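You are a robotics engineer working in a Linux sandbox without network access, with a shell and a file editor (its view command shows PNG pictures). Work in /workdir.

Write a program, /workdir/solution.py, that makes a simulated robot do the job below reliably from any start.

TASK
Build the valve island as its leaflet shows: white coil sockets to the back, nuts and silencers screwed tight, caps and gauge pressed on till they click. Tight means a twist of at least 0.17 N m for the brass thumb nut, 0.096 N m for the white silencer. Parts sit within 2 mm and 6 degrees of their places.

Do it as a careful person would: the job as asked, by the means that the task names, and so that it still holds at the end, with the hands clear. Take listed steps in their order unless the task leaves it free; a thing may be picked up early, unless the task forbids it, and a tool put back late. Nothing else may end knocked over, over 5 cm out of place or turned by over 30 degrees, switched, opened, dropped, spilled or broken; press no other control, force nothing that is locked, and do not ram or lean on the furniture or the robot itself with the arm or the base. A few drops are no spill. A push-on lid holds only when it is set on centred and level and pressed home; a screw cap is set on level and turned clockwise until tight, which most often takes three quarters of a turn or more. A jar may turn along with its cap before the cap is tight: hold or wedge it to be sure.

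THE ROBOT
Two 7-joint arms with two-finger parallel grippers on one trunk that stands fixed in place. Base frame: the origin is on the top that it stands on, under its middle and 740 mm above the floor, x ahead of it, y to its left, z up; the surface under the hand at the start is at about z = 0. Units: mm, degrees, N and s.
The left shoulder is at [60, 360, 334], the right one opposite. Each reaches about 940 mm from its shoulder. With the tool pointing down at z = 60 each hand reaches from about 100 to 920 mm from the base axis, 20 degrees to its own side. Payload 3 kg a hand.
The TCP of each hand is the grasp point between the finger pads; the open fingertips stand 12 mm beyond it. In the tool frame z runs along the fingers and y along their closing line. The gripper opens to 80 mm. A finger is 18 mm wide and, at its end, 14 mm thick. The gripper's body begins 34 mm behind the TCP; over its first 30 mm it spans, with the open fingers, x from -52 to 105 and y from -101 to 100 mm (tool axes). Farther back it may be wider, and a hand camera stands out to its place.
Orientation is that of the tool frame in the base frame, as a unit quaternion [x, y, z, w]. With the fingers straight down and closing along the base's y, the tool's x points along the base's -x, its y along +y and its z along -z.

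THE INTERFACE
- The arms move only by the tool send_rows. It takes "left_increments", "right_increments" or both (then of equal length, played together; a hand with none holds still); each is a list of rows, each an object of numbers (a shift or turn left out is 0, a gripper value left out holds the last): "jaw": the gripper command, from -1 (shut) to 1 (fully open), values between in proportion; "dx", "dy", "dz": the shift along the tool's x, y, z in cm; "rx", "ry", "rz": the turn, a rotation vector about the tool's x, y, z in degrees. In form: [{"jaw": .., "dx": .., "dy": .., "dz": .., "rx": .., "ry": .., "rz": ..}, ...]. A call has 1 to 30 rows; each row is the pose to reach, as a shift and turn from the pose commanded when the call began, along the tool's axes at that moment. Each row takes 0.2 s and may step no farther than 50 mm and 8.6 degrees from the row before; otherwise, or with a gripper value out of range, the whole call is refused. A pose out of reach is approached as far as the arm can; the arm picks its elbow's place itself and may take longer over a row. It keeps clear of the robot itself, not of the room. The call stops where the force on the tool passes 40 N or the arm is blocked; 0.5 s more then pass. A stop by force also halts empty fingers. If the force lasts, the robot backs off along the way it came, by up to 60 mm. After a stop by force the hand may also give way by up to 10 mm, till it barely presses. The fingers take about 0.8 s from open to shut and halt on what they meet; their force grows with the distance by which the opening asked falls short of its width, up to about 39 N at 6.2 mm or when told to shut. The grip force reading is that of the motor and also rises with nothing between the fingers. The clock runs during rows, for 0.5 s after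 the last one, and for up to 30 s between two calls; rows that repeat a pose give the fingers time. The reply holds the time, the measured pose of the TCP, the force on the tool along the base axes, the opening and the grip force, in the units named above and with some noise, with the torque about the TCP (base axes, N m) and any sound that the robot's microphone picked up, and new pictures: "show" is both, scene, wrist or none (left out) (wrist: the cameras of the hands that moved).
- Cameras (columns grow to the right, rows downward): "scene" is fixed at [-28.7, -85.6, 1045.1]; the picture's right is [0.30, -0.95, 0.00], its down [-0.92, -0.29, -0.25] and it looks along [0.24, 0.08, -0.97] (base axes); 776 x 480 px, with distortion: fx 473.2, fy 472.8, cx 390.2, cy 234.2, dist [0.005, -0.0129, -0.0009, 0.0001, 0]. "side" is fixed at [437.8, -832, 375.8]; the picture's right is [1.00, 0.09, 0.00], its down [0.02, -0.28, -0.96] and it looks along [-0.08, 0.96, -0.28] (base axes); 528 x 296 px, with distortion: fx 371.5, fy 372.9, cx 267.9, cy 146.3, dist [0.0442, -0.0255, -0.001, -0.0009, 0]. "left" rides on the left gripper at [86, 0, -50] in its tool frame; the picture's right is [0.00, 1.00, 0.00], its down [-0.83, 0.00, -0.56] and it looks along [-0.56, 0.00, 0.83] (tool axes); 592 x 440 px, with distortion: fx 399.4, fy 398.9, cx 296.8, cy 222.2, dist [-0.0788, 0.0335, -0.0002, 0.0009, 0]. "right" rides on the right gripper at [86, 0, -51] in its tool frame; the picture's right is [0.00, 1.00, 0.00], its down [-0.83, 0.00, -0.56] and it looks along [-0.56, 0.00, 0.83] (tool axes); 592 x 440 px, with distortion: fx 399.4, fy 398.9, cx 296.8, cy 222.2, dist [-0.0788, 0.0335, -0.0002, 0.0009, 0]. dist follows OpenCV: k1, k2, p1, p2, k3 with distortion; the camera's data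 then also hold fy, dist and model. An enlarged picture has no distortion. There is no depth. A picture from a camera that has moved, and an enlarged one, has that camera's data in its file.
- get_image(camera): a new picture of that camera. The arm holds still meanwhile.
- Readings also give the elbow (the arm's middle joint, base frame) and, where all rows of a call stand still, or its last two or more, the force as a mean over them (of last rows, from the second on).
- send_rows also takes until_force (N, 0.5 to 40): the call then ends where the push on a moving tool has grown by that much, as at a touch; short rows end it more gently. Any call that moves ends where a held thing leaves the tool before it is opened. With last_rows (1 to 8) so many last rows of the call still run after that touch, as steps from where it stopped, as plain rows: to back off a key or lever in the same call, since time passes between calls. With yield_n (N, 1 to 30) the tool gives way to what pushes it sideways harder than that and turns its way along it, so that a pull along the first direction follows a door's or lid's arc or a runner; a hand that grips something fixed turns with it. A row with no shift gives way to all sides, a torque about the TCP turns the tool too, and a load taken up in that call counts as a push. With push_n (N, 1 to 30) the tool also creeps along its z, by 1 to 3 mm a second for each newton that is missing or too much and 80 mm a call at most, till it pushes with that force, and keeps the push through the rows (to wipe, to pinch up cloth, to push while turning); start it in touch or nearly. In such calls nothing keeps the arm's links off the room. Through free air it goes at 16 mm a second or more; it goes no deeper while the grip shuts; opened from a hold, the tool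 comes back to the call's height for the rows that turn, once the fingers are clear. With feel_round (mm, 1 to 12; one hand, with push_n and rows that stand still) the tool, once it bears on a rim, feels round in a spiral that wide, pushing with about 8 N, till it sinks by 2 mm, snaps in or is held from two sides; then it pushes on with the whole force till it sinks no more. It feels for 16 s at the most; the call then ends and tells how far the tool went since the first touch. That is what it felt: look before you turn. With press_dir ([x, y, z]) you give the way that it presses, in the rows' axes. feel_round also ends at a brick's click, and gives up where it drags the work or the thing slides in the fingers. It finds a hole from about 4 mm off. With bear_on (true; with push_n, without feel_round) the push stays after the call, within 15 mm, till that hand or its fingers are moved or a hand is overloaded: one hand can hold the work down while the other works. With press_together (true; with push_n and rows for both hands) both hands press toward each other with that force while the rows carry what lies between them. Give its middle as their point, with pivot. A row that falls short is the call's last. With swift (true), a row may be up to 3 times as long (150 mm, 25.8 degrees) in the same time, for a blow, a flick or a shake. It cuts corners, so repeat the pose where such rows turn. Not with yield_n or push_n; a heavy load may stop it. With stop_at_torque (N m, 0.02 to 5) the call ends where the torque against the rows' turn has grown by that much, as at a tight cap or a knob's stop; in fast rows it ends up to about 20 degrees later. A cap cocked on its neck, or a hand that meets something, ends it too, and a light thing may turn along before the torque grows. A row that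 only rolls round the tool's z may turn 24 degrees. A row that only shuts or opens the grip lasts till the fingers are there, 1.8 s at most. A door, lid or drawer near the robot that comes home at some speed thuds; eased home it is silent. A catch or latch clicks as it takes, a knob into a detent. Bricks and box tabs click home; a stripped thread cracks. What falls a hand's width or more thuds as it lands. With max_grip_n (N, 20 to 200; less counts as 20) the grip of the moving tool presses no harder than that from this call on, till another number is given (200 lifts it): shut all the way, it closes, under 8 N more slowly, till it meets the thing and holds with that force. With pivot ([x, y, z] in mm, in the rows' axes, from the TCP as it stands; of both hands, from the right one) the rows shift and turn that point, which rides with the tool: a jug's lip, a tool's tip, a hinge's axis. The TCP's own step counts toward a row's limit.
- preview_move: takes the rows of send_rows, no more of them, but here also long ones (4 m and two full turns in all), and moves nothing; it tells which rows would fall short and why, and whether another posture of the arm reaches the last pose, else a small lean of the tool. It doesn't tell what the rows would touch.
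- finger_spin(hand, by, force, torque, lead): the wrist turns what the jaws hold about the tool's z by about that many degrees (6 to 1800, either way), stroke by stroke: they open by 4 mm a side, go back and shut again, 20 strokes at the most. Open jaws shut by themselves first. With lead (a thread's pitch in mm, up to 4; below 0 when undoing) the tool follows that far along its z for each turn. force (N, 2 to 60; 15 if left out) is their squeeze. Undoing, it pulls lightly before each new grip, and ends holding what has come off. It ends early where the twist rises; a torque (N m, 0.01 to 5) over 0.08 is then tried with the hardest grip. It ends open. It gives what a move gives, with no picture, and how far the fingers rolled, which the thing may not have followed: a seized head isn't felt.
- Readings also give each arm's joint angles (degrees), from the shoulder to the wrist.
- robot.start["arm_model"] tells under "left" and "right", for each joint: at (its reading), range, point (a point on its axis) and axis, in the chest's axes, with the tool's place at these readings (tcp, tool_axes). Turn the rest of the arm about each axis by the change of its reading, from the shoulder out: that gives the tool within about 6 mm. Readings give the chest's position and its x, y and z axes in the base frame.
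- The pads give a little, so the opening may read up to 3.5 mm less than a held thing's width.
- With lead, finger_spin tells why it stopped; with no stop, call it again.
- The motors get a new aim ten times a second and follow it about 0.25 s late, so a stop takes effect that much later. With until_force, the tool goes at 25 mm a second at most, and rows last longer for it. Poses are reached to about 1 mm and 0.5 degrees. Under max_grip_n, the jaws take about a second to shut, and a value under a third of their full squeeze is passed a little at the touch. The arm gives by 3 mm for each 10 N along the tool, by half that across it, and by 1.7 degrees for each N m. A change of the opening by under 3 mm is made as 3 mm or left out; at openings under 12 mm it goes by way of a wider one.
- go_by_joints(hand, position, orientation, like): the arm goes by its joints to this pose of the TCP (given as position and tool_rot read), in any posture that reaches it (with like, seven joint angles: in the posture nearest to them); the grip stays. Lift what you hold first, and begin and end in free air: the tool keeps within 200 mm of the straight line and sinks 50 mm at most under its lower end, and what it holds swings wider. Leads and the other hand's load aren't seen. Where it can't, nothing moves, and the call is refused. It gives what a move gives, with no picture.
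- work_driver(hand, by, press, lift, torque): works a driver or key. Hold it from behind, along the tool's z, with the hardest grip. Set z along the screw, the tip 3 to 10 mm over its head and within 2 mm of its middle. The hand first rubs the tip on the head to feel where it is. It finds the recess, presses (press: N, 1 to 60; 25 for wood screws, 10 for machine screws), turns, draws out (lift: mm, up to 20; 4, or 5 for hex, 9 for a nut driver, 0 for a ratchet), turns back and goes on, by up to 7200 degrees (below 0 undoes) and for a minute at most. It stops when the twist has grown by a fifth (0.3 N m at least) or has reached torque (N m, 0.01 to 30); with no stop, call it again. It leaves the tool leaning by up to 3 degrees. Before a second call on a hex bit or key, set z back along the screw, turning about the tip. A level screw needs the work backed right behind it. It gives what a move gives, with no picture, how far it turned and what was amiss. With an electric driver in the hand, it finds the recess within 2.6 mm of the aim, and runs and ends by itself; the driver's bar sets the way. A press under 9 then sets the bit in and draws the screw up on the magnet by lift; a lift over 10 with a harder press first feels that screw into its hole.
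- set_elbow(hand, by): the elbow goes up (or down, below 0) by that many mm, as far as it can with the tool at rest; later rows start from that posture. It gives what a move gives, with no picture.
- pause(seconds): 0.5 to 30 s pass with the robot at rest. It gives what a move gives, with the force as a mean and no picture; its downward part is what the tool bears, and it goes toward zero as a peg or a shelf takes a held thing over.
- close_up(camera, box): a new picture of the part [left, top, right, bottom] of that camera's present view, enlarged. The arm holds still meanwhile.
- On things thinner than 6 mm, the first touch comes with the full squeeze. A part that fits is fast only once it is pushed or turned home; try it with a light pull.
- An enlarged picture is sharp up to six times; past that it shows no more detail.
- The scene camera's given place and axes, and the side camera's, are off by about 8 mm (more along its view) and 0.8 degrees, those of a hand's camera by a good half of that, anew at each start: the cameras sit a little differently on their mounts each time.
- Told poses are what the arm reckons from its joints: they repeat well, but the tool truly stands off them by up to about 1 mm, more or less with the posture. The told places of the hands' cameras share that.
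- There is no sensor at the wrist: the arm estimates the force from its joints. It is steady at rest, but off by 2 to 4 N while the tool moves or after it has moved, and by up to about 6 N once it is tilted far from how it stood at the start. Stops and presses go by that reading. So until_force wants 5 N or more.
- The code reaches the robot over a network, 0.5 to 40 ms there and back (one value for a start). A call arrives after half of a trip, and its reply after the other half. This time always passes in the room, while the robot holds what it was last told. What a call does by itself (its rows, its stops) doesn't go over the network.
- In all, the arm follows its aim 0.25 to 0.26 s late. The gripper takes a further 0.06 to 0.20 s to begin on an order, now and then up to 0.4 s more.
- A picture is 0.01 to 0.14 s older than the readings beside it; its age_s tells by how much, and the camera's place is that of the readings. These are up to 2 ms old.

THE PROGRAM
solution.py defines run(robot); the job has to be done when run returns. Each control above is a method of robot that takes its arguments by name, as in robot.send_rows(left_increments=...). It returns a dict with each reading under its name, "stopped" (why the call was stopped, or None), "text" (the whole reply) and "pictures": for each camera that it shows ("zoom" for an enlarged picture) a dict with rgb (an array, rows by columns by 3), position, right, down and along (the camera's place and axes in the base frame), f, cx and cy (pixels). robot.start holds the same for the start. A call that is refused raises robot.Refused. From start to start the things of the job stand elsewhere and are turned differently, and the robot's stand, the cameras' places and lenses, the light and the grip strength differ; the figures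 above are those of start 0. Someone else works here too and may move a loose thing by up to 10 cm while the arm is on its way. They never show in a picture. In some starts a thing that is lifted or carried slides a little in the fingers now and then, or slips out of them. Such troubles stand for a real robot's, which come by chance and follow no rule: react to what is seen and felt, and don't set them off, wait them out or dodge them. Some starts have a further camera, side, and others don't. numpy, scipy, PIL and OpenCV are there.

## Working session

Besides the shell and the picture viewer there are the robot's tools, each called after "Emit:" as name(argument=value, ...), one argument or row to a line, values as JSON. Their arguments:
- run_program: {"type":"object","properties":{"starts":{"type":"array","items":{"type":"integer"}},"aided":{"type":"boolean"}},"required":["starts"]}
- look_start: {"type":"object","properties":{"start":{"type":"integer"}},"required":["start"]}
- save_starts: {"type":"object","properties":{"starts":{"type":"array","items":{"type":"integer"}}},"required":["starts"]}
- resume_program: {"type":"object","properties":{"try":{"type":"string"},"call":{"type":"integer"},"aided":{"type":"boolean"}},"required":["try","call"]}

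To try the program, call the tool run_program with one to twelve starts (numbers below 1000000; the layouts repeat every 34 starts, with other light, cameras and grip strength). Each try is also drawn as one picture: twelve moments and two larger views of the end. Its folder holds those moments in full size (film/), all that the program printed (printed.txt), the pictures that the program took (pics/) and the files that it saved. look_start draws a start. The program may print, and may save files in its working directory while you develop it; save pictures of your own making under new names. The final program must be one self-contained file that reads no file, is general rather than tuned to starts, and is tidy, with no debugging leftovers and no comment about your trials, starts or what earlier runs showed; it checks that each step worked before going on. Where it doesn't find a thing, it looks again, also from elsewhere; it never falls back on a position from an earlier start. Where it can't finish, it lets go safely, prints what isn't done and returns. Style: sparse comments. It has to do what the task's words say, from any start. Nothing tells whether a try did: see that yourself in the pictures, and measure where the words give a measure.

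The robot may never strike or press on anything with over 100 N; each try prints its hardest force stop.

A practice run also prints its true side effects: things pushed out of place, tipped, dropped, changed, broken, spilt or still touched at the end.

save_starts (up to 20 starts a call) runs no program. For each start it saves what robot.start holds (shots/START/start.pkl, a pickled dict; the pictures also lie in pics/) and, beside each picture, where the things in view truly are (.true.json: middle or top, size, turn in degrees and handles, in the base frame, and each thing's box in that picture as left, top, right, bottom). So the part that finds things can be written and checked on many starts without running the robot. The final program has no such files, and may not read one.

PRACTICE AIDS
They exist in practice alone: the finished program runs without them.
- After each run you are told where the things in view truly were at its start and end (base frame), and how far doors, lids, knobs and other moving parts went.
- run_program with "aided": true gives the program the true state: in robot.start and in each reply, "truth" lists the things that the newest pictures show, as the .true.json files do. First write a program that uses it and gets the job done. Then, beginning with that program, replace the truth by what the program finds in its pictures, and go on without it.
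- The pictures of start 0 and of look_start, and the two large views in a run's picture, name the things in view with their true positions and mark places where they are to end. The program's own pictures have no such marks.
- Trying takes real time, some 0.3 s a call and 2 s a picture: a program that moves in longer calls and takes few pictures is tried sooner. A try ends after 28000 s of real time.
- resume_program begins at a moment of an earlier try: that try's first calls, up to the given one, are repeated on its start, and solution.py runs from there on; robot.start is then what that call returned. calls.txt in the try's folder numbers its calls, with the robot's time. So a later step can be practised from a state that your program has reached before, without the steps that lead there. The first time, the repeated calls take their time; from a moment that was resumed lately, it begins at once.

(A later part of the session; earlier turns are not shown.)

```bash
cd /workdir; cat src/p4_vision.py
```

```text
# ---------------------------------------------------------------- pictures

# Hue (degrees), its tolerance and the least saturation of each paint, in log colour.
PAINTS = {"orange": (62, 11, 0.5), "red": (35, 16, 0.42), "green": (172, 30, 0.24), "blue": (240, 25, 0.38),
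          "brass": (74, 16, 0.42), "yellow": (82, 12, 0.6)}
CHROMA = np.array([[0.7071, -0.7071, 0], [0.4082, 0.4082, -0.8165]], np.float32)


class Camera:
    """What has been learnt about one camera: how its told pose follows from the tool's (mount and offset),
    what takes that to its true pose (fix), and the colour that it gives the mat."""

    def __init__(self, arm=None):
        self.arm, self.mount, self.offset, self.fix = arm, np.eye(4), np.zeros(3), np.eye(4)
        self.mat = np.log([86.0, 94.0, 95.0])


class View:
    def __init__(self, picture, camera, joints=None, screens=()):
        self.camera, self.joints, self.screens = camera, joints, list(screens)
        self.rgb = picture["rgb"]
        self.height, self.width = self.rgb.shape[:2]
        axes = np.array([picture["right"], picture["down"], picture["along"]]).T
        self.told = pose(picture["position"], Rotation.from_matrix(axes).as_matrix())
        self.focal = np.array([picture["f"], picture.get("fy", picture["f"])])
        self.centre = np.array([picture["cx"], picture["cy"]])
        self.dist = np.array(picture.get("dist", np.zeros(5)), float)
        self.cache = {}
        self.locate()

    def locate(self, frame=None):
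        if frame is None:
            frame = shift(*-self.camera.offset) @ self.told @ self.camera.fix
            if self.joints is not None:
                frame = self.camera.arm.bias(self.joints) @ frame
        self.frame, self.back, self.eye, self.cones = frame, inv(frame), frame[:3, 3], {}

    @property
    def tool(self):
        return self.frame @ inv(self.camera.mount @ self.camera.fix)

    def project(self, points):
        p = apply(self.back, points)
        xy = np.clip(p[..., :2] / np.maximum(p[..., 2:], 1.0), -2, 2)
        x, y = xy[..., 0], xy[..., 1]
        k1, k2, p1, p2, _ = self.dist
        r2 = x * x + y * y
        g = 1 + k1 * r2 + k2 * r2 * r2
        xy = np.stack([x * g + 2 * p1 * x * y + p2 * (r2 + 2 * x * x),
                       y * g + 2 * p2 * x * y + p1 * (r2 + 2 * y * y)], -1)
        return xy * self.focal + self.centre

    def on_level(self, pixels, z):
        """Where the rays of these pixels meet the height z."""
        xy = (np.asarray(pixels, float).reshape(-1, 1, 2) - self.centre) / self.focal
        xy = cv2.undistortPoints(xy, np.eye(3), self.dist)[:, 0]
        rays = np.c_[xy, np.ones(len(xy))] @ self.frame[:3, :3].T
        return self.eye + rays * ((z - self.eye[2]) / np.minimum(rays[:, 2], -1e-3))[:, None]

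    def inside(self, uv, border=2):
        return ((uv > border) & (uv < (self.width - 1 - border, self.height - 1 - border))).all(-1)

    def hidden(self, points, things=()):
        """Whether one of these posed shapes, or the robot, is in front of each point."""
        out = np.zeros(len(points), bool)
        if len(points):
            ways = unit(points - self.eye)
            axis = unit(ways.mean(0))
            spread = np.arccos(min(1.0, (ways @ axis).min()))
            for shape, T in [*things, *self.screens]:
                key = (id(shape), T.tobytes())
                if key not in self.cones:
                    off = apply(T, shape.cover[:, :3]) - self.eye
                    size = np.arcsin(np.minimum(shape.cover[:, 3] / np.linalg.norm(off, axis=1), 1))
                    self.cones[key] = (unit(off) * 0.99999, np.where(size > 1.5, np.pi, size), inv(T))
                centres, sizes, back = self.cones[key]
                if (np.arccos(centres @ axis) < sizes + spread).any():
                    out |= shape.hides(apply(back, points), apply(back, self.eye))
        return out

    def sample(self, image, uv):
        flat = np.asarray(uv, np.float32).reshape(len(uv), -1, 2)
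        out = cv2.remap(image, flat, None, cv2.INTER_LINEAR, borderMode=cv2.BORDER_REPLICATE)
        return out.reshape(uv.shape[:-1] + image.shape[2:])

    @property
    def smooth(self):
        if "smooth" not in self.cache:
            self.cache["smooth"] = cv2.GaussianBlur(self.rgb.astype(np.float32), (0, 0), 0.7)
        return self.cache["smooth"]

    @property
    def colours(self):
        """Log colour, with the mat's brightness at zero and the camera's cast taken out."""
        return np.log(self.smooth + 8) - (self.camera.mat + (0.1, 0.0, -0.02)).astype(np.float32)

    @property
    def tones(self):
        """One plane for each tone: 100 where the pixel has it, less where sheen or shade could hide it."""
        if "tones" not in self.cache:
            colours = self.colours
            chroma, light = colours @ CHROMA.T, colours.mean(2)
            hue = np.degrees(np.arctan2(chroma[..., 1], chroma[..., 0]))
            strength = np.linalg.norm(chroma, axis=2)
            planes = {None: light < -99, "hole": light < -99, "black": (light < -0.12) & (strength < 0.24),
                      "white": (light > -0.05) & (strength < 0.3) & (chroma[..., 1] > -0.05)}
            for name, (middle, spread, least) in PAINTS.items():
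                planes[name] = (abs(wrap(hue - middle)) < spread) & (strength > least)
            tones = np.uint8([100 * planes[t] for t in TONES])
            tones[TONES.index("black")][~planes["black"] & (light < 0.25) & (strength < 0.2)] = 70
            for name, (middle, spread, least) in PAINTS.items():
                shaded = (light < -0.3) & (abs(wrap(hue - middle)) < 1.5 * spread) & (strength > 0.55 * least)
                tones[TONES.index(name)][shaded & ~planes[name]] = 80
            self.cache["tones"] = tones
        return self.cache["tones"]

    @property
    def ridges(self):
        """One plane for each of eight normals: up to 255 where a sharp edge stands out of grain and shading."""
        if "ridges" not in self.cache:
            x, y = np.meshgrid(*[np.arange(-7.0, 8.0)] * 2)
            image, planes = self.rgb @ np.vstack([np.full(3, 1 / 3), CHROMA]).T.astype(np.float32), []
            for angle in np.arange(8) * np.pi / 8:
                across, along = x * np.cos(angle) + y * np.sin(angle), y * np.cos(angle) - x * np.sin(angle)
                kernels = [across * np.exp(-0.5 * ((across / s) ** 2 + (along / 2) ** 2)) for s in (1.0, 3.0)]
                fine, broad = (np.sqrt(cv2.filter2D(image, -1, k / (k * across).sum()) ** 2 @ np.ones(3, np.float32))
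                               for k in kernels)
                step = np.maximum(fine - 0.8 * broad, 0) ** 2
                floor = (1.5 * np.quantile(fine[::4, ::4], 0.3) + 0.004 * image[..., 0]) ** 2
                planes.append(255 * step / (step + floor))
            self.cache["ridges"] = np.uint8(planes)
        return self.cache["ridges"]

    def lookup(self, planes, which, uv):
        x, y = np.clip(np.rint(uv), 0, (self.width - 1, self.height - 1)).astype(int).T
        return planes[which, y, x].T

    def has_tone(self, uv, tones):
        return self.lookup(self.tones, tones, uv) == 100


def lit(shape, T, points):
    """A weight that is small near the foot of a thing, where it stands in its own shade."""
    heights = shape.corners @ T[2, :3] + T[2, 3]
    return np.clip((points[:, 2] - heights.min()) / min(0.7 * np.ptp(heights), 18), 0.2, 1)


def ridge_of(normals):
    return np.rint(np.arctan2(normals[:, 1], normals[:, 0]) * 8 / np.pi).astype(int) % 8


class Outline:
    """The edges of a posed shape that a view shows, and the contrast across each of them."""

    def __init__(self, view, shape, T, others=(), reach=4.0, step=0.5):
        self.step, self.slack = step, max(1.0, 0.5 * view.focal[0] / np.linalg.norm(view.eye - T[:3, 3]))
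        e = shape.edges
        front = np.einsum("nki,ni->nk", e[:, 2:], unit(apply(inv(T), view.eye) - e[:, 0]))
        rim = (front[:, 0] > 0) != (front[:, 1] > 0)
        pick = np.flatnonzero(rim | (shape.sharp & (front.min(1) > 0.12)))
        points = apply(T, e[pick, 0])
        keep = view.inside(view.project(points), 3)
        keep[keep] = ~view.hidden(points[keep], [(shape, T), *others])
        self.share = keep.mean() if len(keep) else 0.0
        pick = pick[keep]
        self.count, self.rim, self.tones = len(pick), rim[pick], shape.edge_tones[pick]
        grazed = unit(np.einsum("nk,nki->ni", np.where(self.rim[:, None], abs(front[pick, ::-1]), 1), e[pick, 2:]))
        self.own = e[pick, 0] + shape.rounding * (shape.inward[pick] + grazed)
        self.points = apply(T, self.own)
        self.uv = view.project(self.points)
        self.plain = np.where(self.rim, 1.0, np.where(shape.bevelled[pick], 0.15, 0.6))
        if not self.count:
            return
        along = view.project(self.points + e[pick, 1] @ T[:3, :3].T) - self.uv
        length = np.linalg.norm(along, axis=1)
        self.weight = np.minimum(length, 6.0) / 3 * lit(shape, T, self.points) * shape.edge_weights[pick]
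        along = unit(along)
        self.normal = along[:, ::-1] * (1, -1)
        slope = np.stack([view.project(self.points + 0.1 * a) - self.uv for a in np.eye(3)], 2) * 10
        pull = np.einsum("nk,nki->ni", self.normal, slope)
        marks = self.tones == TONES.index("hole")
        out = np.where(marks[:, None], np.cross(e[pick, 1], UP), e[pick, 2] + e[pick, 3]) @ T[:3, :3].T
        sign = np.where((pull * out).sum(1) < 0, -1.0, 1.0)[:, None]
        self.normal, self.pull = self.normal * sign, pull * sign
        n = int(max(reach, 2.5 * self.slack * (reach > 0)) / self.step) + 2
        offsets = np.arange(-n, n + 1) * self.step
        line = self.uv[:, None] + offsets[:, None] * self.normal[:, None]
        aside = (along * np.minimum(length / 3, 2.0)[:, None])[:, None]
        colour = sum(view.sample(view.smooth, line + k * aside) for k in (-1, 0, 1)) / 3
        change = colour[:, 2:] - colour[:, :-2]
        grey = change.mean(2)
        self.offsets = offsets[1:-1]
        self.slope = np.sqrt(grey ** 2 + 4 * ((change - grey[..., None]) ** 2).mean(2))
        painted = self.rim & (self.tones >= TONES.index("orange"))
        inner = view.has_tone(line[:, 1:-1] - 2 * self.normal[:, None], self.tones)
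        outer = view.has_tone(line[:, 1:-1] + 2.5 * self.normal[:, None], self.tones)
        trust = np.where(painted[:, None], np.where(inner, np.where(outer, 0.5, 1.0), 0.25), 1.0)
        darker = self.rim & (self.tones == TONES.index("black"))
        trust = np.where(darker[:, None] & (grey < 0), 0.4, trust)
        self.merit = trust * view.lookup(view.ridges, ridge_of(self.normal), line[:, 1:-1]) / 255

    def peaks(self, spread):
        """For each edge point the offset of the likeliest edge in the picture, and its merit."""
        s = self.slope
        top = (s[:, 1:-1] >= s[:, :-2]) & (s[:, 1:-1] > s[:, 2:])
        merit = self.merit[:, 1:-1] * top
        k = np.argmax(merit ** 2 * np.exp(-0.5 * (self.offsets[1:-1] / spread) ** 2), 1)
        rows = np.arange(self.count)
        a, b, c = s[rows, k], s[rows, k + 1], s[rows, k + 2]
        between = np.clip(0.5 * (a - c) / np.minimum(a - 2 * b + c, -1e-6), -0.5, 0.5)
        return self.offsets[k + 1] + between * self.step, merit[rows, k]

    def agreement(self):
        """How much of the outline is borne out, on the whole and on its weakest side."""
        if self.count < 8:
            return 0.0
        offset, merit = self.peaks(1.5 * self.slack)
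        near = np.exp(-0.5 * (offset / self.slack) ** 2) * np.minimum(merit / 0.6, 1)
        weight = self.weight * self.plain
        mean, a = near @ weight / weight.sum(), np.arange(8) * np.pi / 4
        sides = (self.normal @ [np.cos(a), np.sin(a)]).clip(0) ** 2 * weight[:, None]
        spare = 0.02 * weight.sum()
        return float(0.6 * mean + 0.4 * ((near @ sides + spare * mean) / (sides.sum(0) + spare)).min())


ON_TABLE = (30, 30, 0.01, 0.01, 0.01, 30)


def fit(views, shape, T, others=(), free=ON_TABLE, axes=np.eye(3), spreads=(4, 3, 2, 1.5, 1, 1), riders=(),
        pivot=None):
    """Moves T until the shape's edges lie on the pictures' edges; free is how far each of the three
    shifts and three turns about the given axes may plausibly go. Riders are posed shapes that move along."""
    pivot, moved = shape.middle if pivot is None else pivot, np.zeros(6)
    basis, start = pose(apply(T, pivot), axes), T
    stiffness = np.diag(1 / np.array(free, float) ** 2)
    for spread in spreads:
        rows, misses, weights = [], [], []
        group = [(shape, T)] + [(s, T @ inv(start) @ S) for s, S in riders]
        for view, member in itertools.product(views, group):
            o = Outline(view, *member, [*others, *(g for g in group if g is not member)], 2 * spread)
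            if o.count >= 6:
                offset, merit = o.peaks(spread)
                arm = o.points - apply(T, pivot)
                rows.append(np.c_[o.pull @ axes, np.radians(np.cross(arm, o.pull)) @ axes])
                misses.append(offset)
                weights.append(o.weight * merit ** 2)
        if not rows:
            break
        J, miss, weight = np.vstack(rows), np.concatenate(misses), np.concatenate(weights)
        step = np.zeros(6)
        for _ in range(4):
            w = weight / (1 + ((miss - J @ step) / (0.5 * spread)) ** 2) ** 2
            step = np.linalg.solve(J.T @ (J * w[:, None]) + stiffness, J.T @ (w * miss) - stiffness @ moved)
        moved += step
        T = basis @ twist(moved) @ inv(basis) @ start
    return T


def coat(view, shape, T, others=()):
    """Pixels, tones and weights of the painted faces in view; each tone counts about alike."""
    points = apply(T, shape.skin[:, 0])
    facing = (shape.skin[:, 1] @ T[:3, :3].T * unit(view.eye - points)).sum(1)
    uv = view.project(points)
    keep = (facing > 0.2) & (shape.skin_tones > 0) & view.inside(uv)
    keep[keep] = ~view.hidden(points[keep], [(shape, T), *others])
    tones, area = shape.skin_tones[keep], (facing * lit(shape, T, points))[keep]
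    total = np.bincount(tones, area)
    weight = area * (np.minimum(total / max(total.sum(), 1e-6), 0.3) / np.maximum(total, 1e-6))[tones]
    return uv[keep], tones, weight / max(weight.sum(), 1e-6)


def tone_fill(view, shape, T, others=()):
    uv, tones, weight = coat(view, shape, T, others)
    return view.lookup(view.tones, tones, uv) @ weight / 100 if len(uv) else 1.0


def hole_credit(view, shape, T, others=()):
    """A credit for each of the shape's holes that shows dark in this view, a debit for each that fails to."""
    credit, light = 0.0, view.colours.mean(2)
    for rows in shape.holes:
        rim, normal = apply(T, rows[:, 0]), T[:3, :3] @ rows[0, 2]
        middle = rim.mean(0)
        if normal @ unit(view.eye - middle) > 0.3 and view.inside(view.project(middle), 8) \
                and not view.hidden(middle[None] + normal, [(shape, T), *others])[0]:
            inner, outer = (view.sample(light, view.project(middle + k * (rim - middle))) for k in (0.4, 1.6))
            credit += np.clip(np.median(outer) - np.quantile(inner, 0.3) - 0.15, -0.15, 0.15)
    return credit


def socket_rise(view, T, others):
    """How far the socket of the coil at T sits above the middle of its body: a millimetre, the right way up."""
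    T = fit([view], COIL_BODY, T, [*others, (SOCKET, T)], spreads=(5, 3, 2, 1.5, 1))
    centred = T @ shift(z=COIL_BODY.middle[2] - SOCKET.middle[2])
    seen = fit([view], SOCKET, centred, [*others, (COIL_BODY, T)], (0.01, 0.5, 3, 0.01, 0.01, 0.01), T[:3, :3])
    return np.clip((inv(centred) @ seen)[2, 3], -1.5, 1.5)


def best_slide(view, shape, T, slides, blur, others=()):
    """The merit and the pose of the shape after the best of these shifts, taking edges up to blur mm off."""
    middle = apply(T, shape.middle)
    size = int(2 * blur * view.focal[0] / np.linalg.norm(view.eye - middle)) | 1
    if size not in view.cache:
        view.cache[size] = np.array([cv2.blur(cv2.dilate(p, np.ones((size, size))), (3, 3)) for p in view.ridges])
    o, (uv, tones, weight) = Outline(view, shape, T, others, 0.0), coat(view, shape, T, others)
    if o.count < 12:
        return 0.0, T
    moves = (view.project(middle + slides) - view.project(middle))[None]
    edges = o.weight @ view.lookup(view.cache[size], ridge_of(o.normal), o.uv[:, None] + moves) / o.weight.sum() / 255
    few = slice(None, None, len(uv) // 60 + 1)
    fill = weight[few] @ view.lookup(view.tones, tones[few], uv[few, None] + moves) / 100 / weight[few].sum() \
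        if len(uv) else 1.0
    merit = edges * (0.2 + 0.8 * fill)
    return merit.max(), shift(*slides[np.argmax(merit)]) @ T


def rate(views, shape, T, others=()):
    """From 0 to 1, how well the pictures bear out the shape at T."""
    total, weights, most = 0.0, 1e-6, 0.0
    for view in views:
        o = Outline(view, shape, T, others, 3.0)
        if o.count >= 12:
            painted = o.rim & (o.tones >= TONES.index("orange"))
            spill = view.has_tone(o.uv[painted] + 4 * o.normal[painted], o.tones[painted]).sum() / (o.rim.sum() + 1)
            weight = o.weight.sum() * o.share
            total += weight * o.agreement() * (0.2 + 0.8 * tone_fill(view, shape, T, others)) * (1 - spill)
            weights += weight
            most = max(most, o.share)
    return total / weights * min(1.0, most / 0.4)
```

```bash
cd /workdir; cat src/p5_find.py src/p6_rig.py
```

```text
# ---------------------------------------------------------------- finding things

SURE, LIKELY = 0.58, 0.42


def plan_view(view, frame, xs, ys):
    """The picture as seen square-on in the frame's xy plane, rows along ys, and where it is valid."""
    x, y = np.meshgrid(xs, ys)
    uv = view.project(apply(frame, np.stack([x, y, 0 * x], -1)))
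    return view.sample(view.smooth, uv), view.inside(uv)


def spot_manifold(view, level):
    """How well the twelve port dots are found at that level in one picture, and the island's frame."""
    xs, ys = np.arange(-650.0, 350.0), np.arange(130.0, 480.0)
    base = shift(z=level) @ turn("z", -90)
    flat, valid = plan_view(view, base, xs, ys)
    grey = np.log(flat.mean(2) + 8)
    dark = cv2.morphologyEx(grey, cv2.MORPH_BLACKHAT, cv2.getStructuringElement(cv2.MORPH_ELLIPSE, (13, 13)))
    dark = (dark * valid).astype(np.float32)
    best = (0.0, None)
    for angle in np.arange(-21.0, 22.0, 3.0):
        pattern = np.zeros((91, 151), np.float32)
        for x, y, _ in apply(turn("z", angle), np.c_[PORTS, np.zeros(12)]):
            cv2.circle(pattern, (round(16 * (75 + x)), round(16 * (45 + y))), 44, 1.0, -1, shift=4)
        pattern = cv2.GaussianBlur(pattern, (0, 0), 1.3)
        match = cv2.matchTemplate(dark, pattern, cv2.TM_CCOEFF_NORMED)
        match *= cv2.matchTemplate(dark, pattern / pattern.sum(), cv2.TM_CCORR) > 0.08
        _, score, _, (col, row) = cv2.minMaxLoc(match)
        if score > best[0]:
            best = (score, base @ shift(xs[col + 75], ys[row + 45]) @ turn("z", angle))
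    return best


def patches(view, tone, size, z):
    """Pixels in the middle of patches of that tone and about that size, and how clear each is."""
    key = (tone, size)
    if key not in view.cache:
        plane = np.float32(view.tones[TONES.index(tone)] == 100)
        colours = view.colours
        if tone == "black":
            feature = plane * (np.clip(-colours.mean(2), 0, 1) + np.clip(4 * (colours @ (1, 0, -1) + 0.1), 0, 0.5))
        elif tone == "white":
            feature = np.clip(colours.mean(2), -0.5, 1)
        else:
            feature = plane
        reach = (view.eye[2] - z) / max(-view.frame[2, 2], 0.5)
        sigma = 0.3 * size * view.focal[0] / reach
        near, wide = (cv2.GaussianBlur(np.float32(feature), (0, 0), s) for s in (sigma, 2 * sigma))
        peak = near - (1.0 if tone == "white" else 0.5) * wide
        top = (peak == cv2.dilate(peak, np.ones((int(3 * sigma) | 1,) * 2))) & (peak > 0.1)
        rows, cols = np.nonzero(top & (cv2.blur(plane, (int(2 * sigma) | 1,) * 2) > 0.35))
        view.cache[key] = np.c_[cols, rows], peak[rows, cols] * (2.0 if tone == "white" else 1.0)
    return view.cache[key]


def best_views(views, point, others, count=3):
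    """The views that show that point best."""
    merits = []
    for view in views:
        off = view.eye - point
        if off[2] > 0.45 * np.linalg.norm(off) and view.inside(view.project(point), 4):
            near = point + np.array([[0, 0, 0], [12, 0, 0], [-12, 0, 0], [0, 12, 0], [0, -12, 0]])
            clear = (view.inside(view.project(near)) & ~view.hidden(near, others)).mean()
            merits.append((clear ** 2 * off[2] / (off @ off), view))
    return [view for merit, view in sorted(merits, key=lambda m: -m[0])[:count] if merit > 0]


def attitudes(name, fallen):
    """The orientations to try for a part."""
    kind = KINDS[name]
    rests = [np.eye(4)] + (kind.fallen if fallen else [])
    if name == "silencer" and not fallen:
        rests = kind.fallen[:1]
    out = []
    for rest in rests:
        standing = abs(rest[2, 2]) > 0.99
        span = kind.period if standing or name == "block" else 360
        out += [turn("z", yaw) @ rest for yaw in range(0, span, 15)]
    return out


def match_patch(views, view, pixel, name, level, others, fallen):
    """The best pose for a part that lies on that level and shows some of itself at that pixel of the view."""
    shape, guesses = SHAPES[name], []
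    reach = min(shape.radius, 26)
    slides = np.array([(x, y, 0) for x in np.arange(-26, 27, 2.0) for y in np.arange(-26, 27, 2.0)
                       if np.hypot(x, y) <= reach])
    for R in attitudes(name, fallen):
        T = resting(shape, R, level)
        middle = apply(T, shape.skin[shape.skin_tones > 0, 0].mean(0))
        T = shift(*(view.on_level(pixel, middle[2] + 5)[0] - middle)[:2]) @ T
        guesses.append(best_slide(view, shape, T, slides, 1.4))
    guesses.sort(key=lambda g: -g[0])
    best = None
    for merit, T in guesses[:6 if fallen else 4]:
        if merit < max(0.3, 0.8 * guesses[0][0]) or (best and best.score > SURE):
            break
        scale = max(1.0, view.focal[0] / np.linalg.norm(view.eye - T[:3, 3]))
        T = fit([view], shape, T, others, spreads=np.geomspace(2.5 * scale, 1.2, 4))
        if rate([view], shape, T, others) > 0.25:
            T = fit(views, shape, T, others, spreads=(2.5, 1.5, 1))
            score = rate(views, shape, T, others)
            if best is None or score > best.score:
                best = Thing(name, T, score)
    return best


def overlap(a, b, by=3):
    """Whether two things would take up the same room."""
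    apart = np.linalg.norm(a.centre - b.centre)
    if apart > a.shape.radius + b.shape.radius:
        return False
    return apart < 12 or b.shape.depth(apply(inv(b.T) @ a.T, a.shape.cloud)).min() < -by


def seeds_for(views, name, known, level, where):
    """Patches that may be a part of that name, as point, view and pixel; the likeliest first."""
    others, seeds, ranks = posed(known), [], []
    height = level + min(1.2 * SHAPES[name].middle[2], 25)
    for tone, size in KINDS[name].patches.items():
        mine, strengths = [], []
        for view in views:
            pixels, strength = patches(view, tone, size, height)
            if len(pixels):
                points = view.on_level(pixels, height)
                keep = view.inside(pixels, 5) & where(points) & (unit(view.eye - points)[:, 2] > 0.5)
                keep[keep] = ~view.hidden(points[keep], others)
                mine += [(p, view, px) for p, px in zip(points[keep], pixels[keep])]
                strengths += list(strength[keep])
        # A true patch shows in every view of its place.
        points, votes, chances = np.array([s[0] for s in mine]), np.zeros(len(mine)), np.zeros(len(mine))
        for view in views if mine else ():
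            shown = view.inside(view.project(points), 15) & (unit(view.eye - points)[:, 2] > 0.55)
            shown[shown] = ~view.hidden(points[shown], others)
            near = np.linalg.norm(points[:, None] - points, axis=2) < 16
            vote = (near * np.array([s[1] is view for s in mine]) * strengths).max(1)
            votes, chances = votes + vote, chances + (shown | (vote > 0))
        seeds += mine
        ranks += [vote / (chance + 0.3) * unit(s[1].eye - s[0])[2] for vote, chance, s in zip(votes, chances, mine)]
    return [seeds[i] for i in np.argsort(ranks)[::-1]]


def candidates(views, name, known, level, where, fallen=False, enough=1):
    """Places where a part of that name may lie on that level, the best first; where tests points."""
    others, found, tried = posed(known), [], []
    for point, view, pixel in seeds_for(views, name, known, level, where):
        sure = [t for t in found if t.score > SURE]
        if len(sure) >= enough or len(tried) >= 45:
            break
        if any(t.shape.depth(apply(inv(t.T), point)) < 8 for t in sure) \
                or sum(np.linalg.norm(p - point) < 16 for p in tried) >= 2:
            continue
        tried.append(point)
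        thing = match_patch(best_views(views, point, others), view, pixel, name, level, others, fallen)
        if thing and thing.score > 0.25 and not any(overlap(thing, t, 7 if fallen and t.loose else 3)
                                                    for t in known if t.name != "fittings"):
            found.append(thing)
    kept = []
    for thing in sorted(found, key=lambda t: -t.score):
        if not any(overlap(thing, t) for t in kept):
            kept.append(thing)
    return kept


def find_drilled(views, name, known, level, where):
    """A grey bar or block on that level, by the two dark holes farthest apart in its top."""
    shape, others, guesses = SHAPES[name], posed(known), []
    top, span = level + shape.corners[:, 2].max(), {"bar": 176.0, "holder": 120.6}[name]
    for view in views:
        light = view.colours.mean(2)
        size = int(14 * view.focal[0] / (view.eye[2] - top)) | 1
        dark = cv2.morphologyEx(light, cv2.MORPH_BLACKHAT, np.ones((size, size)))
        dark = cv2.GaussianBlur(dark, (0, 0), size / 8)
        rows, cols = np.nonzero((dark == cv2.dilate(dark, np.ones((size, size)))) & (dark > 0.17))
        if len(rows) < 2:
            continue
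        dots = view.on_level(np.c_[cols, rows], top)
        keep = where(dots) & (unit(view.eye - dots)[:, 2] > 0.5)
        keep[keep] = ~view.hidden(dots[keep], others)
        dots, depths = dots[keep], dark[rows, cols][keep]
        for i, j in zip(*np.nonzero(np.triu(abs(np.linalg.norm(dots[:, None] - dots, axis=2) - span) < 4))):
            way = dots[j] - dots[i]
            between = view.project(dots[i] + np.r_[0.1:0.35:6j, 0.65:0.9:6j][:, None] * way)
            between = view.sample(view.colours, between)
            if between.mean(1).min() > -0.2 and np.linalg.norm(between @ CHROMA.T, axis=1).max() < 0.35:
                T = shift(*(dots[i] + way / 2)[:2], level) @ turn("z", np.degrees(np.arctan2(way[1], way[0])))
                guesses.append((min(depths[i], depths[j]) - 0.6 * between.mean(1).std(), view, T))
    best = Thing(name, None, 0.0)
    for _, view, T in sorted(guesses, key=lambda g: -g[0])[:40]:
        T = fit([view], shape, T, others, spreads=(2, 1))
        if best.score < SURE and rate([view], shape, T, others) > 0.4:
            seeing = best_views(views, apply(T, shape.middle) + 12 * UP, others)
            T = fit(seeing, shape, T, others, spreads=(3, 2, 1))
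            best = max(best, Thing(name, T, rate(seeing, shape, T, others)), key=lambda t: t.score)
    return [best] if best.score > LIKELY else []


def find_leaflet(views, island, lefts):
    """A leaflet standing behind the island, with its left end somewhere in that range."""
    rim = np.array([(u, 5, 9) for u in np.linspace(-200, 200, 17)]
                   + [(u, 0.5 * r, 0.866 * r) for u in (-203, 203) for r in (30, 60, 90, 120)])
    mat = np.array([(u, -6, 0) for u in np.linspace(-200, 200, 17)]
                   + [(u, v, 0) for u in (-217, 217) for v in (0, 5, 10, 15)])
    guesses = np.array([island @ shift(u + 210, v, -DECK) @ turn("z", yaw) for u in np.arange(*lefts, 6.0)
                        for v in range(120, 280, 5) for yaw in (-6, -4, -2, 0, 2, 4, 6)])
    points = np.einsum("nij,pj->npi", guesses[:, :3, :3], np.vstack([rim, mat])) + guesses[:, None, :3, 3]
    total = np.zeros(len(guesses))
    for view in views:
        uv = view.project(points)
        light, seen = np.clip(view.sample(view.colours.mean(2), uv), 0, 0.6), view.inside(uv)
        total += ((light[:, :len(rim)] - light[:, len(rim):]) * seen[:, :len(rim)] * seen[:, len(rim):]).sum(1)
    T = fit(views, SHAPES["leaflet"], guesses[np.argmax(total)], spreads=(3, 2, 1))
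    return Thing("leaflet", T, total.max())


def find_strangers(views, island, known):
    """Whatever stands on the neighbour's mat, as round posts."""
    xs, ys = np.arange(424.0, 640.0, 2), np.arange(-100.0, 200.0, 2)
    frame = island @ shift(z=12 - DECK)
    points = apply(frame, np.stack([*np.meshgrid(xs, ys), np.zeros((len(ys), len(xs)))], -1))
    odd, seen = np.zeros(points.shape[:2]), np.zeros(points.shape[:2])
    for view in views:
        uv = view.project(points)
        valid = view.inside(uv) & (unit(view.eye - points)[..., 2] > 0.65)
        valid[valid] = ~view.hidden(points[valid], posed(known))
        if valid.sum() > 2000:
            colours = view.sample(view.colours, uv)
            off = colours - np.median(colours[valid], axis=0)
            differs = (np.linalg.norm(off @ CHROMA.T, axis=2) > 0.1) | (abs(off.mean(2) + 0.15) > 0.45)
            odd, seen = odd + valid * differs, seen + valid
    taken = cv2.morphologyEx((odd > 0.6 * seen).astype(np.uint8), cv2.MORPH_CLOSE, np.ones((5, 5)))
    depth, posts = 2 * cv2.distanceTransform(np.pad(taken, 1), cv2.DIST_L2, 5)[1:-1, 1:-1], []
    while depth.max() > 11:
        _, radius, _, (col, row) = cv2.minMaxLoc(depth)
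        posts.append(rod(2 * radius + 2, -DECK, 2, at=(xs[col], ys[row])))
        cv2.circle(depth, (col, row), int(radius / 2) + 2, 0, -1)
    return [Thing("strangers", island, shape=Shape(posts, (), 3.0))] if posts else []


# ---------------------------------------------------------------- the robot

ROW_KEYS = ("dx", "dy", "dz", "rx", "ry", "rz")


def as_rows(hand, moves):
    return {hand + "_increments": [dict(zip(ROW_KEYS, (m * (0.1, 0.1, 0.1, 1, 1, 1)).tolist())) for m in moves]}


class Rig:
    """The robot's readings, and its moves in terms of base-frame poses."""

    def __init__(self, robot):
        self.robot, self.state = robot, dict(robot.start)
        chest = pose(self.state["chest position"], np.array(self.state["chest axes"]).T)
        self.arms = {h: Arm(self.state["arm_model"][h], chest) for h in HANDS}
        self.cameras = {h: Camera(self.arms[h]) for h in HANDS}
        self.lenses = {h: View(self.state["pictures"][h], self.cameras[h]) for h in HANDS}
        self.pairs = {h: [(self.told(h), self.lenses[h].told)] for h in HANDS}
        for hand in HANDS:
            self.learn_mount(hand)
        self.sounds = []

    def call(self, control, **arguments):
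        try:
            reply = getattr(self.robot, control)(**arguments)
        except self.robot.Refused as refusal:
            raise Trouble(f"{control} was refused: {refusal}")
        self.state.update(reply)
        if reply.get("heard"):
            self.sounds.append(str(reply["heard"]))
        return reply

    def told(self, hand):
        return pose(self.state[hand + "_position"], Rotation.from_quat(self.state[hand + "_tool_rot"]).as_matrix())

    def tool(self, hand):
        return self.arms[hand].bias(self.joints(hand)) @ self.told(hand)

    def learn_mount(self, hand):
        pairs, camera = self.pairs[hand], self.cameras[hand]
        first = inv(pairs[0][0]) @ pairs[0][1]

        def misses(x):
            return np.r_[0.1 * x[6:], np.ravel([untwist(inv(shift(*x[6:]) @ tool @ first @ twist(x)) @ eye)
                                                for tool, eye in pairs])]

        x = least_squares(misses, np.zeros(9)).x
        camera.mount, camera.offset = first @ twist(x), x[6:]

    def joints(self, hand):
        return np.array(self.state[hand + "_joint angles"], float)

    def opening(self, hand):
        return float(self.state[hand + "_opening"])

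    def moves(self, hand, goals, step, spin=8.0):
        """Shifts and turns in the tool's axes, one for each row, that lead in straight lines through the goals."""
        back, last, out = inv(self.tool(hand)), np.zeros(6), []
        for goal in goals:
            move = untwist(back @ goal)
            change = move - last
            count = int(np.ceil(max(np.linalg.norm(change[:3]) / step, np.linalg.norm(change[3:]) / spin, 0.1)))
            out += [last + change * (k + 1) / count for k in range(count)]
            last = move
        return out if len(out) <= 30 else self.moves(hand, goals, 1.2 * step, min(1.2 * spin, 24.0))

    def preview(self, hand, moves):
        """Why these moves would fall short, if they would."""
        text = self.call("preview_move", **as_rows(hand, moves))["text"]
        return text.partition("would fall short")[2]

    def can_glide(self, hand, *goals):
        """Whether the arm gets through the goals; before the last two rows it may swerve a little."""
        moves = self.moves(hand, goals, 20)
        fault = self.preview(hand, moves)
        short = re.search(r"(\d+) \(.*?short by ([\d.]+) mm and ([\d.]+)", fault)
        return not fault or bool(short) and int(short[1]) < len(moves) - 1 and float(short[2]) + float(short[3]) < 12

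    def glide(self, hand, *goals, step=20.0, **options):
        return self.call("send_rows", **as_rows(hand, self.moves(hand, goals, step)), **options)

    def back_off(self, hand, *goals, step=20.0):
        """The same away from a touch, whose force can stop the first row."""
        if "in row 1 " in (self.glide(hand, *goals, step=step)["stopped"] or ""):
            self.glide(hand, *goals, step=step)

    def jaws(self, hand, width):
        self.call("send_rows", **{hand + "_increments": [{"jaw": float(np.clip(width / 40 - 1, -1, 1))}]})

    def swing(self, hand, T, q):
        T = inv(self.arms[hand].bias(q)) @ T
        return self.call("go_by_joints", hand=hand, position=T[:3, 3].tolist(), like=q.tolist(),
                         orientation=Rotation.from_matrix(T[:3, :3]).as_quat().tolist())

    def bulk(self, joints, hand=None):
        """The robot as one posed shape, without the wrist of that hand."""
        balls = [MAST_BALLS, [[0, 0, 15, 48], [0, 0, 70, 38]], ball_row((-95, 0, 100), (45, 0, 100), 30, 5)]
        for side, arm in self.arms.items():
            balls.append(arm.bulk(joints[side])[:len(arm.foot) + (arm.link_of < (5 if side == hand else 7)).sum()])
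        balls = np.vstack(balls)
        return Balls(balls[:, :3], balls[:, 3]), np.eye(4)

    def screens(self, hand, T, opening, joints):
        """What of the robot can block this hand's camera."""
        fingers = [(SHAPES["finger"], T @ turn("z", a) @ shift(y=opening / 2)) for a in (0, 180)]
        return [self.bulk(joints, hand)] + fingers

    def look(self, hand):
        picture = self.call("get_image", camera=hand)["pictures"][hand]
        joints = {h: self.joints(h) for h in HANDS}
        screens = self.screens(hand, self.tool(hand), self.opening(hand), joints)
        view = View(picture, self.cameras[hand], joints[hand], screens)
        self.pairs[hand].append((self.told(hand), view.told))
        return view

    def gaze(self, hand, target, yaw, distance, slant):
        """The tool pose from which the camera sees target at that distance, slant degrees off the vertical."""
        R = turn("z", yaw) @ DOWN @ turn("y", 34 - slant)
        camera = R @ self.cameras[hand].mount
        return shift(*(target - distance * camera[:3, 2] - camera[:3, 3])) @ R
```

```bash
cd /workdir; cat src/p9_finder.py
```

```text
# ---------------------------------------------------------------- keeping track of the parts

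class Finder:
    def __init__(self, survey):
        self.survey, self.room, self.rig = survey, survey.room, survey.rig
        self.lost, self.before = [], None

    def on_bench(self, points):
        local = apply(inv(self.room.island), points)
        clear = (points[:, 0] > -110) & (local[:, 1] < WALL) & (abs(local[:, 0]) < 600)
        for x, y, radius in [(0, 0, 50)] + [(*arm.shoulder[:2], 92) for arm in self.rig.arms.values()]:
            clear &= np.hypot(np.maximum(points[:, 0] - x, 0), points[:, 1] - y) > radius
        return clear

    def missing(self, name):
        held = [load[0] for load in self.room.loads.values() if load]
        return KINDS[name].count - sum(t.name == name for t in self.room.things + held)

    def supports(self, name, fallen):
        """The levels that a part may lie on, each with the thing that gives it."""
        room = self.room
        out = [(room.table, None)]
        if name in ("seal", "bar"):
            out = [(room.table + RAILS, None)] + out * fallen
        if fallen and name != "holder":
            for support, height in (("manifold", 0), ("rack", 5), ("holder", 15)):
                out += [(t.T[2, 3] + height, t) for t in room.named(support)]
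        return out

    def spot(self, views, name, fallen=False, near=None, radius=1e4):
        """What may be further parts of that name in these views, the best first."""
        room, found = self.room, []
        known = [t for t in room.things if t.name != "strangers" and not (t.name == "rack" and name == "bar")]
        for level, support in self.supports(name, fallen):
            def where(points):
                keep = self.on_bench(points)
                if near is not None:
                    keep &= np.linalg.norm((points - near)[:, :2], axis=1) < radius
                if support:
                    keep &= support.shape.depth(apply(inv(support.T), points * (1, 1, 0) + (level - 2) * UP)) < 10
                return keep

            if KINDS[name].patches:
                found += candidates(views, name, known, level, where, fallen, max(1, self.missing(name)))
            else:
                found += find_drilled(views, name, known, level, where)
        found += [self.beside_seal(views, seal) for seal in room.slots[:2] if name == "bar"]
        for holder in room.named("holder") if name in IN_HOLDER else ():
            for x in HOLDER_HOLES:
                there = Thing(name, holder.T @ shift(x, 0, 15) @ IN_HOLDER[name])
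                found.append(self.refit(views, there, (1, 1, 0.5 if name == "silencer" else 4, 0.01, 0.01, 30)))
        found = [t for t in found if not any(overlap(t, k) for k in room.named(name))]
        return sorted(found, key=lambda t: -t.score)

    def beside_seal(self, views, seal):
        """The bar in its own place in the rack, which lends it some credit."""
        best = max((self.refit(views, Thing("bar", seal @ shift(x, y)), slack=4.0)
                    for x in (-78, -26, 26, 78) for y in (-RACK_GAP, RACK_GAP)), key=lambda t: t.score)
        return Thing("bar", best.T, best.score + 0.08 * (best.score > LIKELY))

    def refit(self, views, thing, free=ON_TABLE, slack=2.0, aside=None):
        """The thing as the best of these views have it, if it is within about slack of where it was."""
        others, best = posed(self.room.others(thing, aside)), Thing(thing.name, thing.T, 0.0)
        top = thing.centre + UP * (apply(thing.T, thing.shape.corners)[:, 2].max() - thing.centre[2])
        views = best_views(views, top, others) if len(views) > 1 else views
        spins = (0, 20, 40) if thing.name == "silencer" and tilt_of(thing.T) < 30 else (0,)
        for spin in spins if views else ():
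            scale = max(1.0, views[0].focal[0] / np.linalg.norm(views[0].eye - top))
            T = fit(views, thing.shape, thing.T @ turn("z", spin), others, free,
                    spreads=np.geomspace(slack * scale, 1, 5))
            best = max(best, Thing(thing.name, T, rate(views, thing.shape, T, others)), key=lambda t: t.score)
        return best

    def accept(self, thing):
        room = self.room
        room.replace([], [thing])
        if thing.name == "bar" and abs(thing.T[2, 3] - room.table - RAILS) < 1:
            back = thing.T @ turn("z", 0 if thing.T[:3, 1] @ room.island[:3, 1] > 0 else 180)
            room.replace(room.named("rack"), [Thing("rack", back @ shift(0, -RACK_GAP, -RAILS))])

    def convincing(self, thing):
        dark = "black" in KINDS[thing.name].patches
        return thing.score > (SURE if thing.name == "bar" else 0.5 if dark else LIKELY)

    def take_stock(self):
        room, views = self.room, self.survey.views
        room.replace(room.named("leaflet"), [find_leaflet(views, room.island, (-380, -100)),
                                             find_leaflet(views, room.island, (440, 520))])
        doubts = {}
        for name in KINDS:
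            for thing in self.spot(views, name):
                if self.missing(name) and not any(overlap(thing, t) for t in room.named(name)):
                    if self.convincing(thing):
                        self.accept(thing)
                    else:
                        doubts.setdefault(name, thing.centre)
            room.slots = [seal.T for seal in room.named("seal")]
        for name in KINDS:
            if name == "bar" and room.slots:
                doubts[name] = np.mean(room.slots, axis=0)[:3, 3]
            while self.missing(name) and self.search(name, doubts.pop(name, None), fallen=False):
                pass
            room.slots = [seal.T for seal in room.named("seal")]
        room.replace([], find_strangers(views, room.island, room.things))
        self.before = self.survey.overview(), posed(room.things)

    def close_look(self, point, earlier=()):
        """A near view of that point, from a hand that has an easy way to it and from another side than earlier."""
        room, rig, options = self.room, self.rig, []
        for hand, yaw, slant in itertools.product(HANDS, range(0, 360, 30), (10, 30)):
            T = rig.gaze(hand, point, yaw, 240, slant)
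            q, cost, _ = room.postures(hand, T, 10)
            eye = (T @ rig.cameras[hand].mount)[:3, 3]
            if len(q) and min(room.hand_gaps(T, 80)) > 20:
                blocked = any(t.shape.hides(apply(inv(t.T), [point + 15 * UP]), apply(inv(t.T), eye))[0]
                              for t in room.things if np.linalg.norm(t.centre - point) > 10)
                again = any(unit(view.eye - point) @ unit(eye - point) > 0.8 for view in earlier)
                way = np.abs(q[0] - rig.joints(hand)).max() / 40
                options.append((cost[0] + 10 * blocked + 10 * again + way, hand, T, q[0]))
        for _, hand, T, q in sorted(options, key=lambda o: o[0])[:4]:
            try:
                return self.survey.look_from(hand, q, T)
            except Trouble:
                continue
        return None

    def changes(self):
        """Places where the scene camera shows something new since the stocktaking that no known move explains."""
        (old, then), new, now = self.before, self.survey.overview(), posed(self.room.things)
        change = np.log(new.smooth + 8) - np.log(old.smooth + 8)
        change = np.linalg.norm(change - np.median(change, axis=(0, 1)), axis=2) > 0.3
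        was_odd, is_odd = (np.linalg.norm(np.log((view.smooth + 8) / (cv2.medianBlur(view.rgb, 41) + 8.0)), axis=2)
                           for view in (old, new))
        change = cv2.morphologyEx(np.uint8(change & (is_odd > 0.6 * was_odd)), cv2.MORPH_OPEN, np.ones((3, 3)))
        rows, cols = np.nonzero(change)
        pixels, out = np.c_[cols, rows], []
        moved = [apply(T, shape.cloud) for first, second in ((then, now), (now, then)) for shape, T in first
                 if not any(s is shape and alike(T, S, 4, 180) for s, S in second)]
        if len(pixels):
            points = new.on_level(pixels, self.room.table + 12)
            apart = cKDTree(new.project(np.vstack(moved + [[0, 0, 0]]))).query(pixels)[0]
            keep = self.on_bench(points) & (apart > 17 * new.focal[0] / new.eye[2]) & ~new.hidden(points)
            points = points[keep]
            while len(points) > 5 and len(out) < 4:
                out.append(points[np.argmax(cKDTree(points).query_ball_point(points, 15, return_length=True))])
                points = points[np.linalg.norm(points - out[-1], axis=1) > 80]
        return out

    def leads(self, name, near, fallen):
        """Places where a part of that name may be: near, then where something has changed, then by wide views."""
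        spots, views = self.survey.spots, []
        wanted = np.ones(len(spots))
        if near is None:
            for view in self.survey.views:
                wanted[self.survey.visible(view, spots)] *= 0.6
        else:
            yield np.r_[near[:2], self.room.table + 15]
            wanted += 60 * np.exp(-0.5 * (np.linalg.norm(spots - near, axis=1) / 70) ** 2)
        if self.before:
            yield from sorted(self.changes(), key=lambda p: 0 if near is None else np.linalg.norm(p - near))
        for _ in range(8):
            views.append(self.survey.next_view(wanted))
            hints = [t for lying in {False, fallen} for t in self.spot(views[-2:], name, lying) if t.score > 0.33]
            yield from (t.centre for t in sorted(hints, key=lambda t: -t.score)[:2])

    def turned_over(self, view, part):
        """Some parts look much the same either way up. Once such a part has fallen, each near view adds to the
        evidence, and its pose is turned over when that speaks against it."""
        if part.way_up is None or part.attached or part.name not in ("coil", "block", "cap", "nut"):
            return False
        others, middle = posed(self.room.others(part)), shift(z=part.shape.middle[2])
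        twin = self.refit([view], Thing(part.name, part.T @ middle @ FLIP @ inv(middle)), slack=3.0, aside=part)
        if part.name == "coil":
            part.way_up += socket_rise(view, part.T, others) * (1 - (unit(view.eye - part.centre) @ part.T[:3, 2]) ** 2)
        else:
            this, that = (t.score + hole_credit(view, t.shape, t.T, others)
                          for t in (self.refit([view], part, slack=3.0), twin))
            part.way_up += this - that
        if part.way_up > -0.02:
            return False
        part.T, part.way_up = twin.T, -part.way_up
        self.room.update()
        return True

    def inspect(self, name, point, fallen):
        """The part of that name that lies near that point; in doubt it is looked at from a second side."""
        views, radius = [], 110
        for _ in range(2):
            if (view := self.close_look(point, views)) is None:
                break
            views.append(view)
            self.refresh(view, point)
            found = self.spot(views, name, fallen, point, radius)
            if not found or found[0].score < 0.25:
                break
            best = found[0]
            if len(views) > 1 and best.score < SURE and fallen:
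                leaning = self.refit(views, best, (5, 5, 5, 10, 10, 10), 3.0)
                best = leaning if leaning.score > best.score + 0.1 else best
            whole = view.inside(view.project(apply(best.T, best.shape.corners))).mean() > 0.9
            if whole and best.score > 0.68 or (len(views) > 1 and self.convincing(best)):
                best.way_up = 0.1 * best.T[2, 2] if fallen else None
                for view in views:
                    self.turned_over(view, best)
                return best
            point, radius = best.centre, 45
        return None

    def search(self, name, near=None, fallen=True):
        """Looks about until a further part of that name is found."""
        tried = []
        try:
            for point in self.leads(name, near, fallen):
                if all(np.linalg.norm(point - p) > 20 for p in tried):
                    tried.append(point)
                    if found := self.inspect(name, point, fallen):
                        self.accept(found)
                        return found
        except Trouble as trouble:
            print(f"Looking for the {name}: {trouble}")
        return None

    def lose(self, thing):
        self.room.replace([thing], [])
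        self.lost.append(thing)

    def refresh(self, view, point, but=None):
        """Brings the loose things round that point up to date from a near view; those not there are lost."""
        room = self.room
        for thing in room.others(but):
            if thing.loose and np.linalg.norm(thing.centre - point) < 130 \
                    and Outline(view, thing.shape, thing.T, posed(room.others(thing))).share > 0.7:
                seen = self.refit([view], thing, slack=3.0)
                if self.convincing(seen):
                    thing.T, thing.score = seen.T, seen.score
                elif seen.score < 0.15 and not thing.steady:
                    self.lose(thing)
        room.update()

    def confirm(self, view, part):
        """Makes sure from a near view that the part and its neighbours are where they are thought to be."""
        if self.turned_over(view, part):
            raise Trouble(f"the {part.name} is the other way up")
        seen = self.refit([view], part, slack=3.0)
        if self.convincing(seen) or (seen.score > 0.33 and alike(seen.T, part.T, 2.5, 5)):
            part.T, part.score = seen.T, seen.score
        elif part.steady or part.attached:
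            part.steady = False
        else:
            self.lose(part)
        self.refresh(view, part.centre, part)
        if self.lost:
            raise Trouble(f"the {self.lost[0].name} is not where it was")

    def find_lost(self):
        while self.lost:
            self.lost.sort(key=lambda t: t.name != "holder")
            thing = self.lost.pop(0)
            if self.missing(thing.name) and (found := self.search(thing.name, thing.centre)):
                found.steady = np.linalg.norm(found.centre - thing.centre) < 3

    def in_hand(self, view, part, held, hold):
        """The pose of the load in the tool's axes as this view has it, and how well that is borne out."""
        shape, T, others = part.shape, view.tool @ held, posed(self.room.things)
        axes = turn("z", line_yaw(view.tool[:3, 1]))[:3, :3]
        spin = 4 if hold.line is None and KINDS[part.name].period != ROUND else 0.3
        grip, about = pose(apply(T, hold.point), axes), shift(*hold.point)

        def slide(pitch, angle, drop, step, blur):
            start = shift(z=-drop) @ grip @ turn("y", pitch) @ inv(grip) @ T @ about @ turn("z", angle) @ inv(about)
            return best_slide(view, shape, start, np.arange(-8, 8, step)[:, None] * UP, blur, others)

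        def settle(start, *free):
            found = fit([view], shape, start, others, free, axes, (5, 4, 3, 2, 1.5, 1), pivot=hold.point)
            risen = max(apply(found, hold.point)[2] - grip[2, 3], 0)
            return rate([view], shape, found, others) - 0.02 * risen, found

        (score, best), margin = settle(T, 0.5, 0.3, 0.3, 0.3, 0.8, spin), 0.06
        for pitch in (0, -7, 7, -16, 16):
            slid = settle(slide(pitch, 0, 2, 0.4, 0.5)[1], 2, 0.3, 2, 1.5, 3, max(spin, 1.5))
            if slid[0] > max(score + margin, 0.5):
                (score, best), margin = slid, 0.02
            if score > 0.7:
                break
        for others in (others, []) if score < 0.3 else ():
            starts = [slide(pitch, angle, drop, 1.0, 1.5) for pitch in (0, -12, 12, -25, 25) for drop in (2, 14, 26)
                      for angle in (range(0, 360, 10) if spin > 1 else [0])]
            for _, start in sorted(starts, key=lambda s: -s[0])[:10]:
                slid = settle(start, 3, 0.3, 3, 1.5, 6, 6)
                if slid[0] > max(score + 0.05, 0.38):
                    score, best = slid
        return (inv(view.tool) @ best if score > 0.3 else held), score

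    def drift(self, view, berth, load=()):
        """What takes the berth from where it is thought to be to where this view has it."""
        base = berth.base
        group = [t for t in self.room.things if t.fitted and base.name == "manifold"]
        others = posed(self.room.others(base, *group)) + list(load)
        free = (1, 1, 0.25, 0.03, 0.03, 0.25) if base.name == "manifold" else (3, 3, 0.25, 0.03, 0.03, 2)
        T = fit([view], base.shape, base.T, others, free, spreads=(4, 3, 2, 1.5, 1), riders=posed(group))
        return T @ inv(base.T)

    def at_berth(self, view, part, berth):
        """The part that was set on the berth, as this view has it."""
        drift = self.drift(view, berth, [(part.shape, part.T)])
        home, spin = drift @ part.T, 0.01 if KINDS[part.name].period == ROUND and part.name != "silencer" else 5
        _, high = best_slide(view, part.shape, home, np.arange(0, berth.entry + 1, 0.4)[:, None] * UP, 0.5,
                             posed(self.room.others(part)))
        seen, raised = (self.refit([view], Thing(part.name, T), (0.5, 0.5, 2, 2, 2, spin), aside=part)
                        for T in (home, high))
        seen = raised if raised.score > seen.score + 0.1 else seen
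        return Thing(part.name, inv(drift) @ seen.T, seen.score)

    def askew(self, views, part, entry):
        """The part as these views have it if it has caught on something, up to entry over its place."""
        others, steps = posed(self.room.others(part)), np.arange(-10, 10.1, 1.0)
        slides = np.array([(x, y, 0) for x in steps for y in steps])
        yaws = (0,) if KINDS[part.name].period == ROUND else (-9, 0, 9)
        leans = itertools.product((-12, -6, 0, 6, 12), (-14, -7, 0, 7, 14), yaws, np.linspace(2, entry, 1 + int(entry / 7)))
        starts = [best_slide(views[-1], part.shape, part.T @ twist(np.r_[0, 0, z, a, b, yaw]), slides, 1.0, others)
                  for a, b, yaw, z in leans]
        found = [Thing(part.name, T) for _, T in sorted(starts, key=lambda s: -s[0])[:12]]
        for count in (4, 1):
            found = [self.refit(views, thing, (4, 4, 4, 6, 6, 6), 4.0, part) for thing in found]
            found = sorted(found, key=lambda t: -t.score)[:count]
        return found[0]
```

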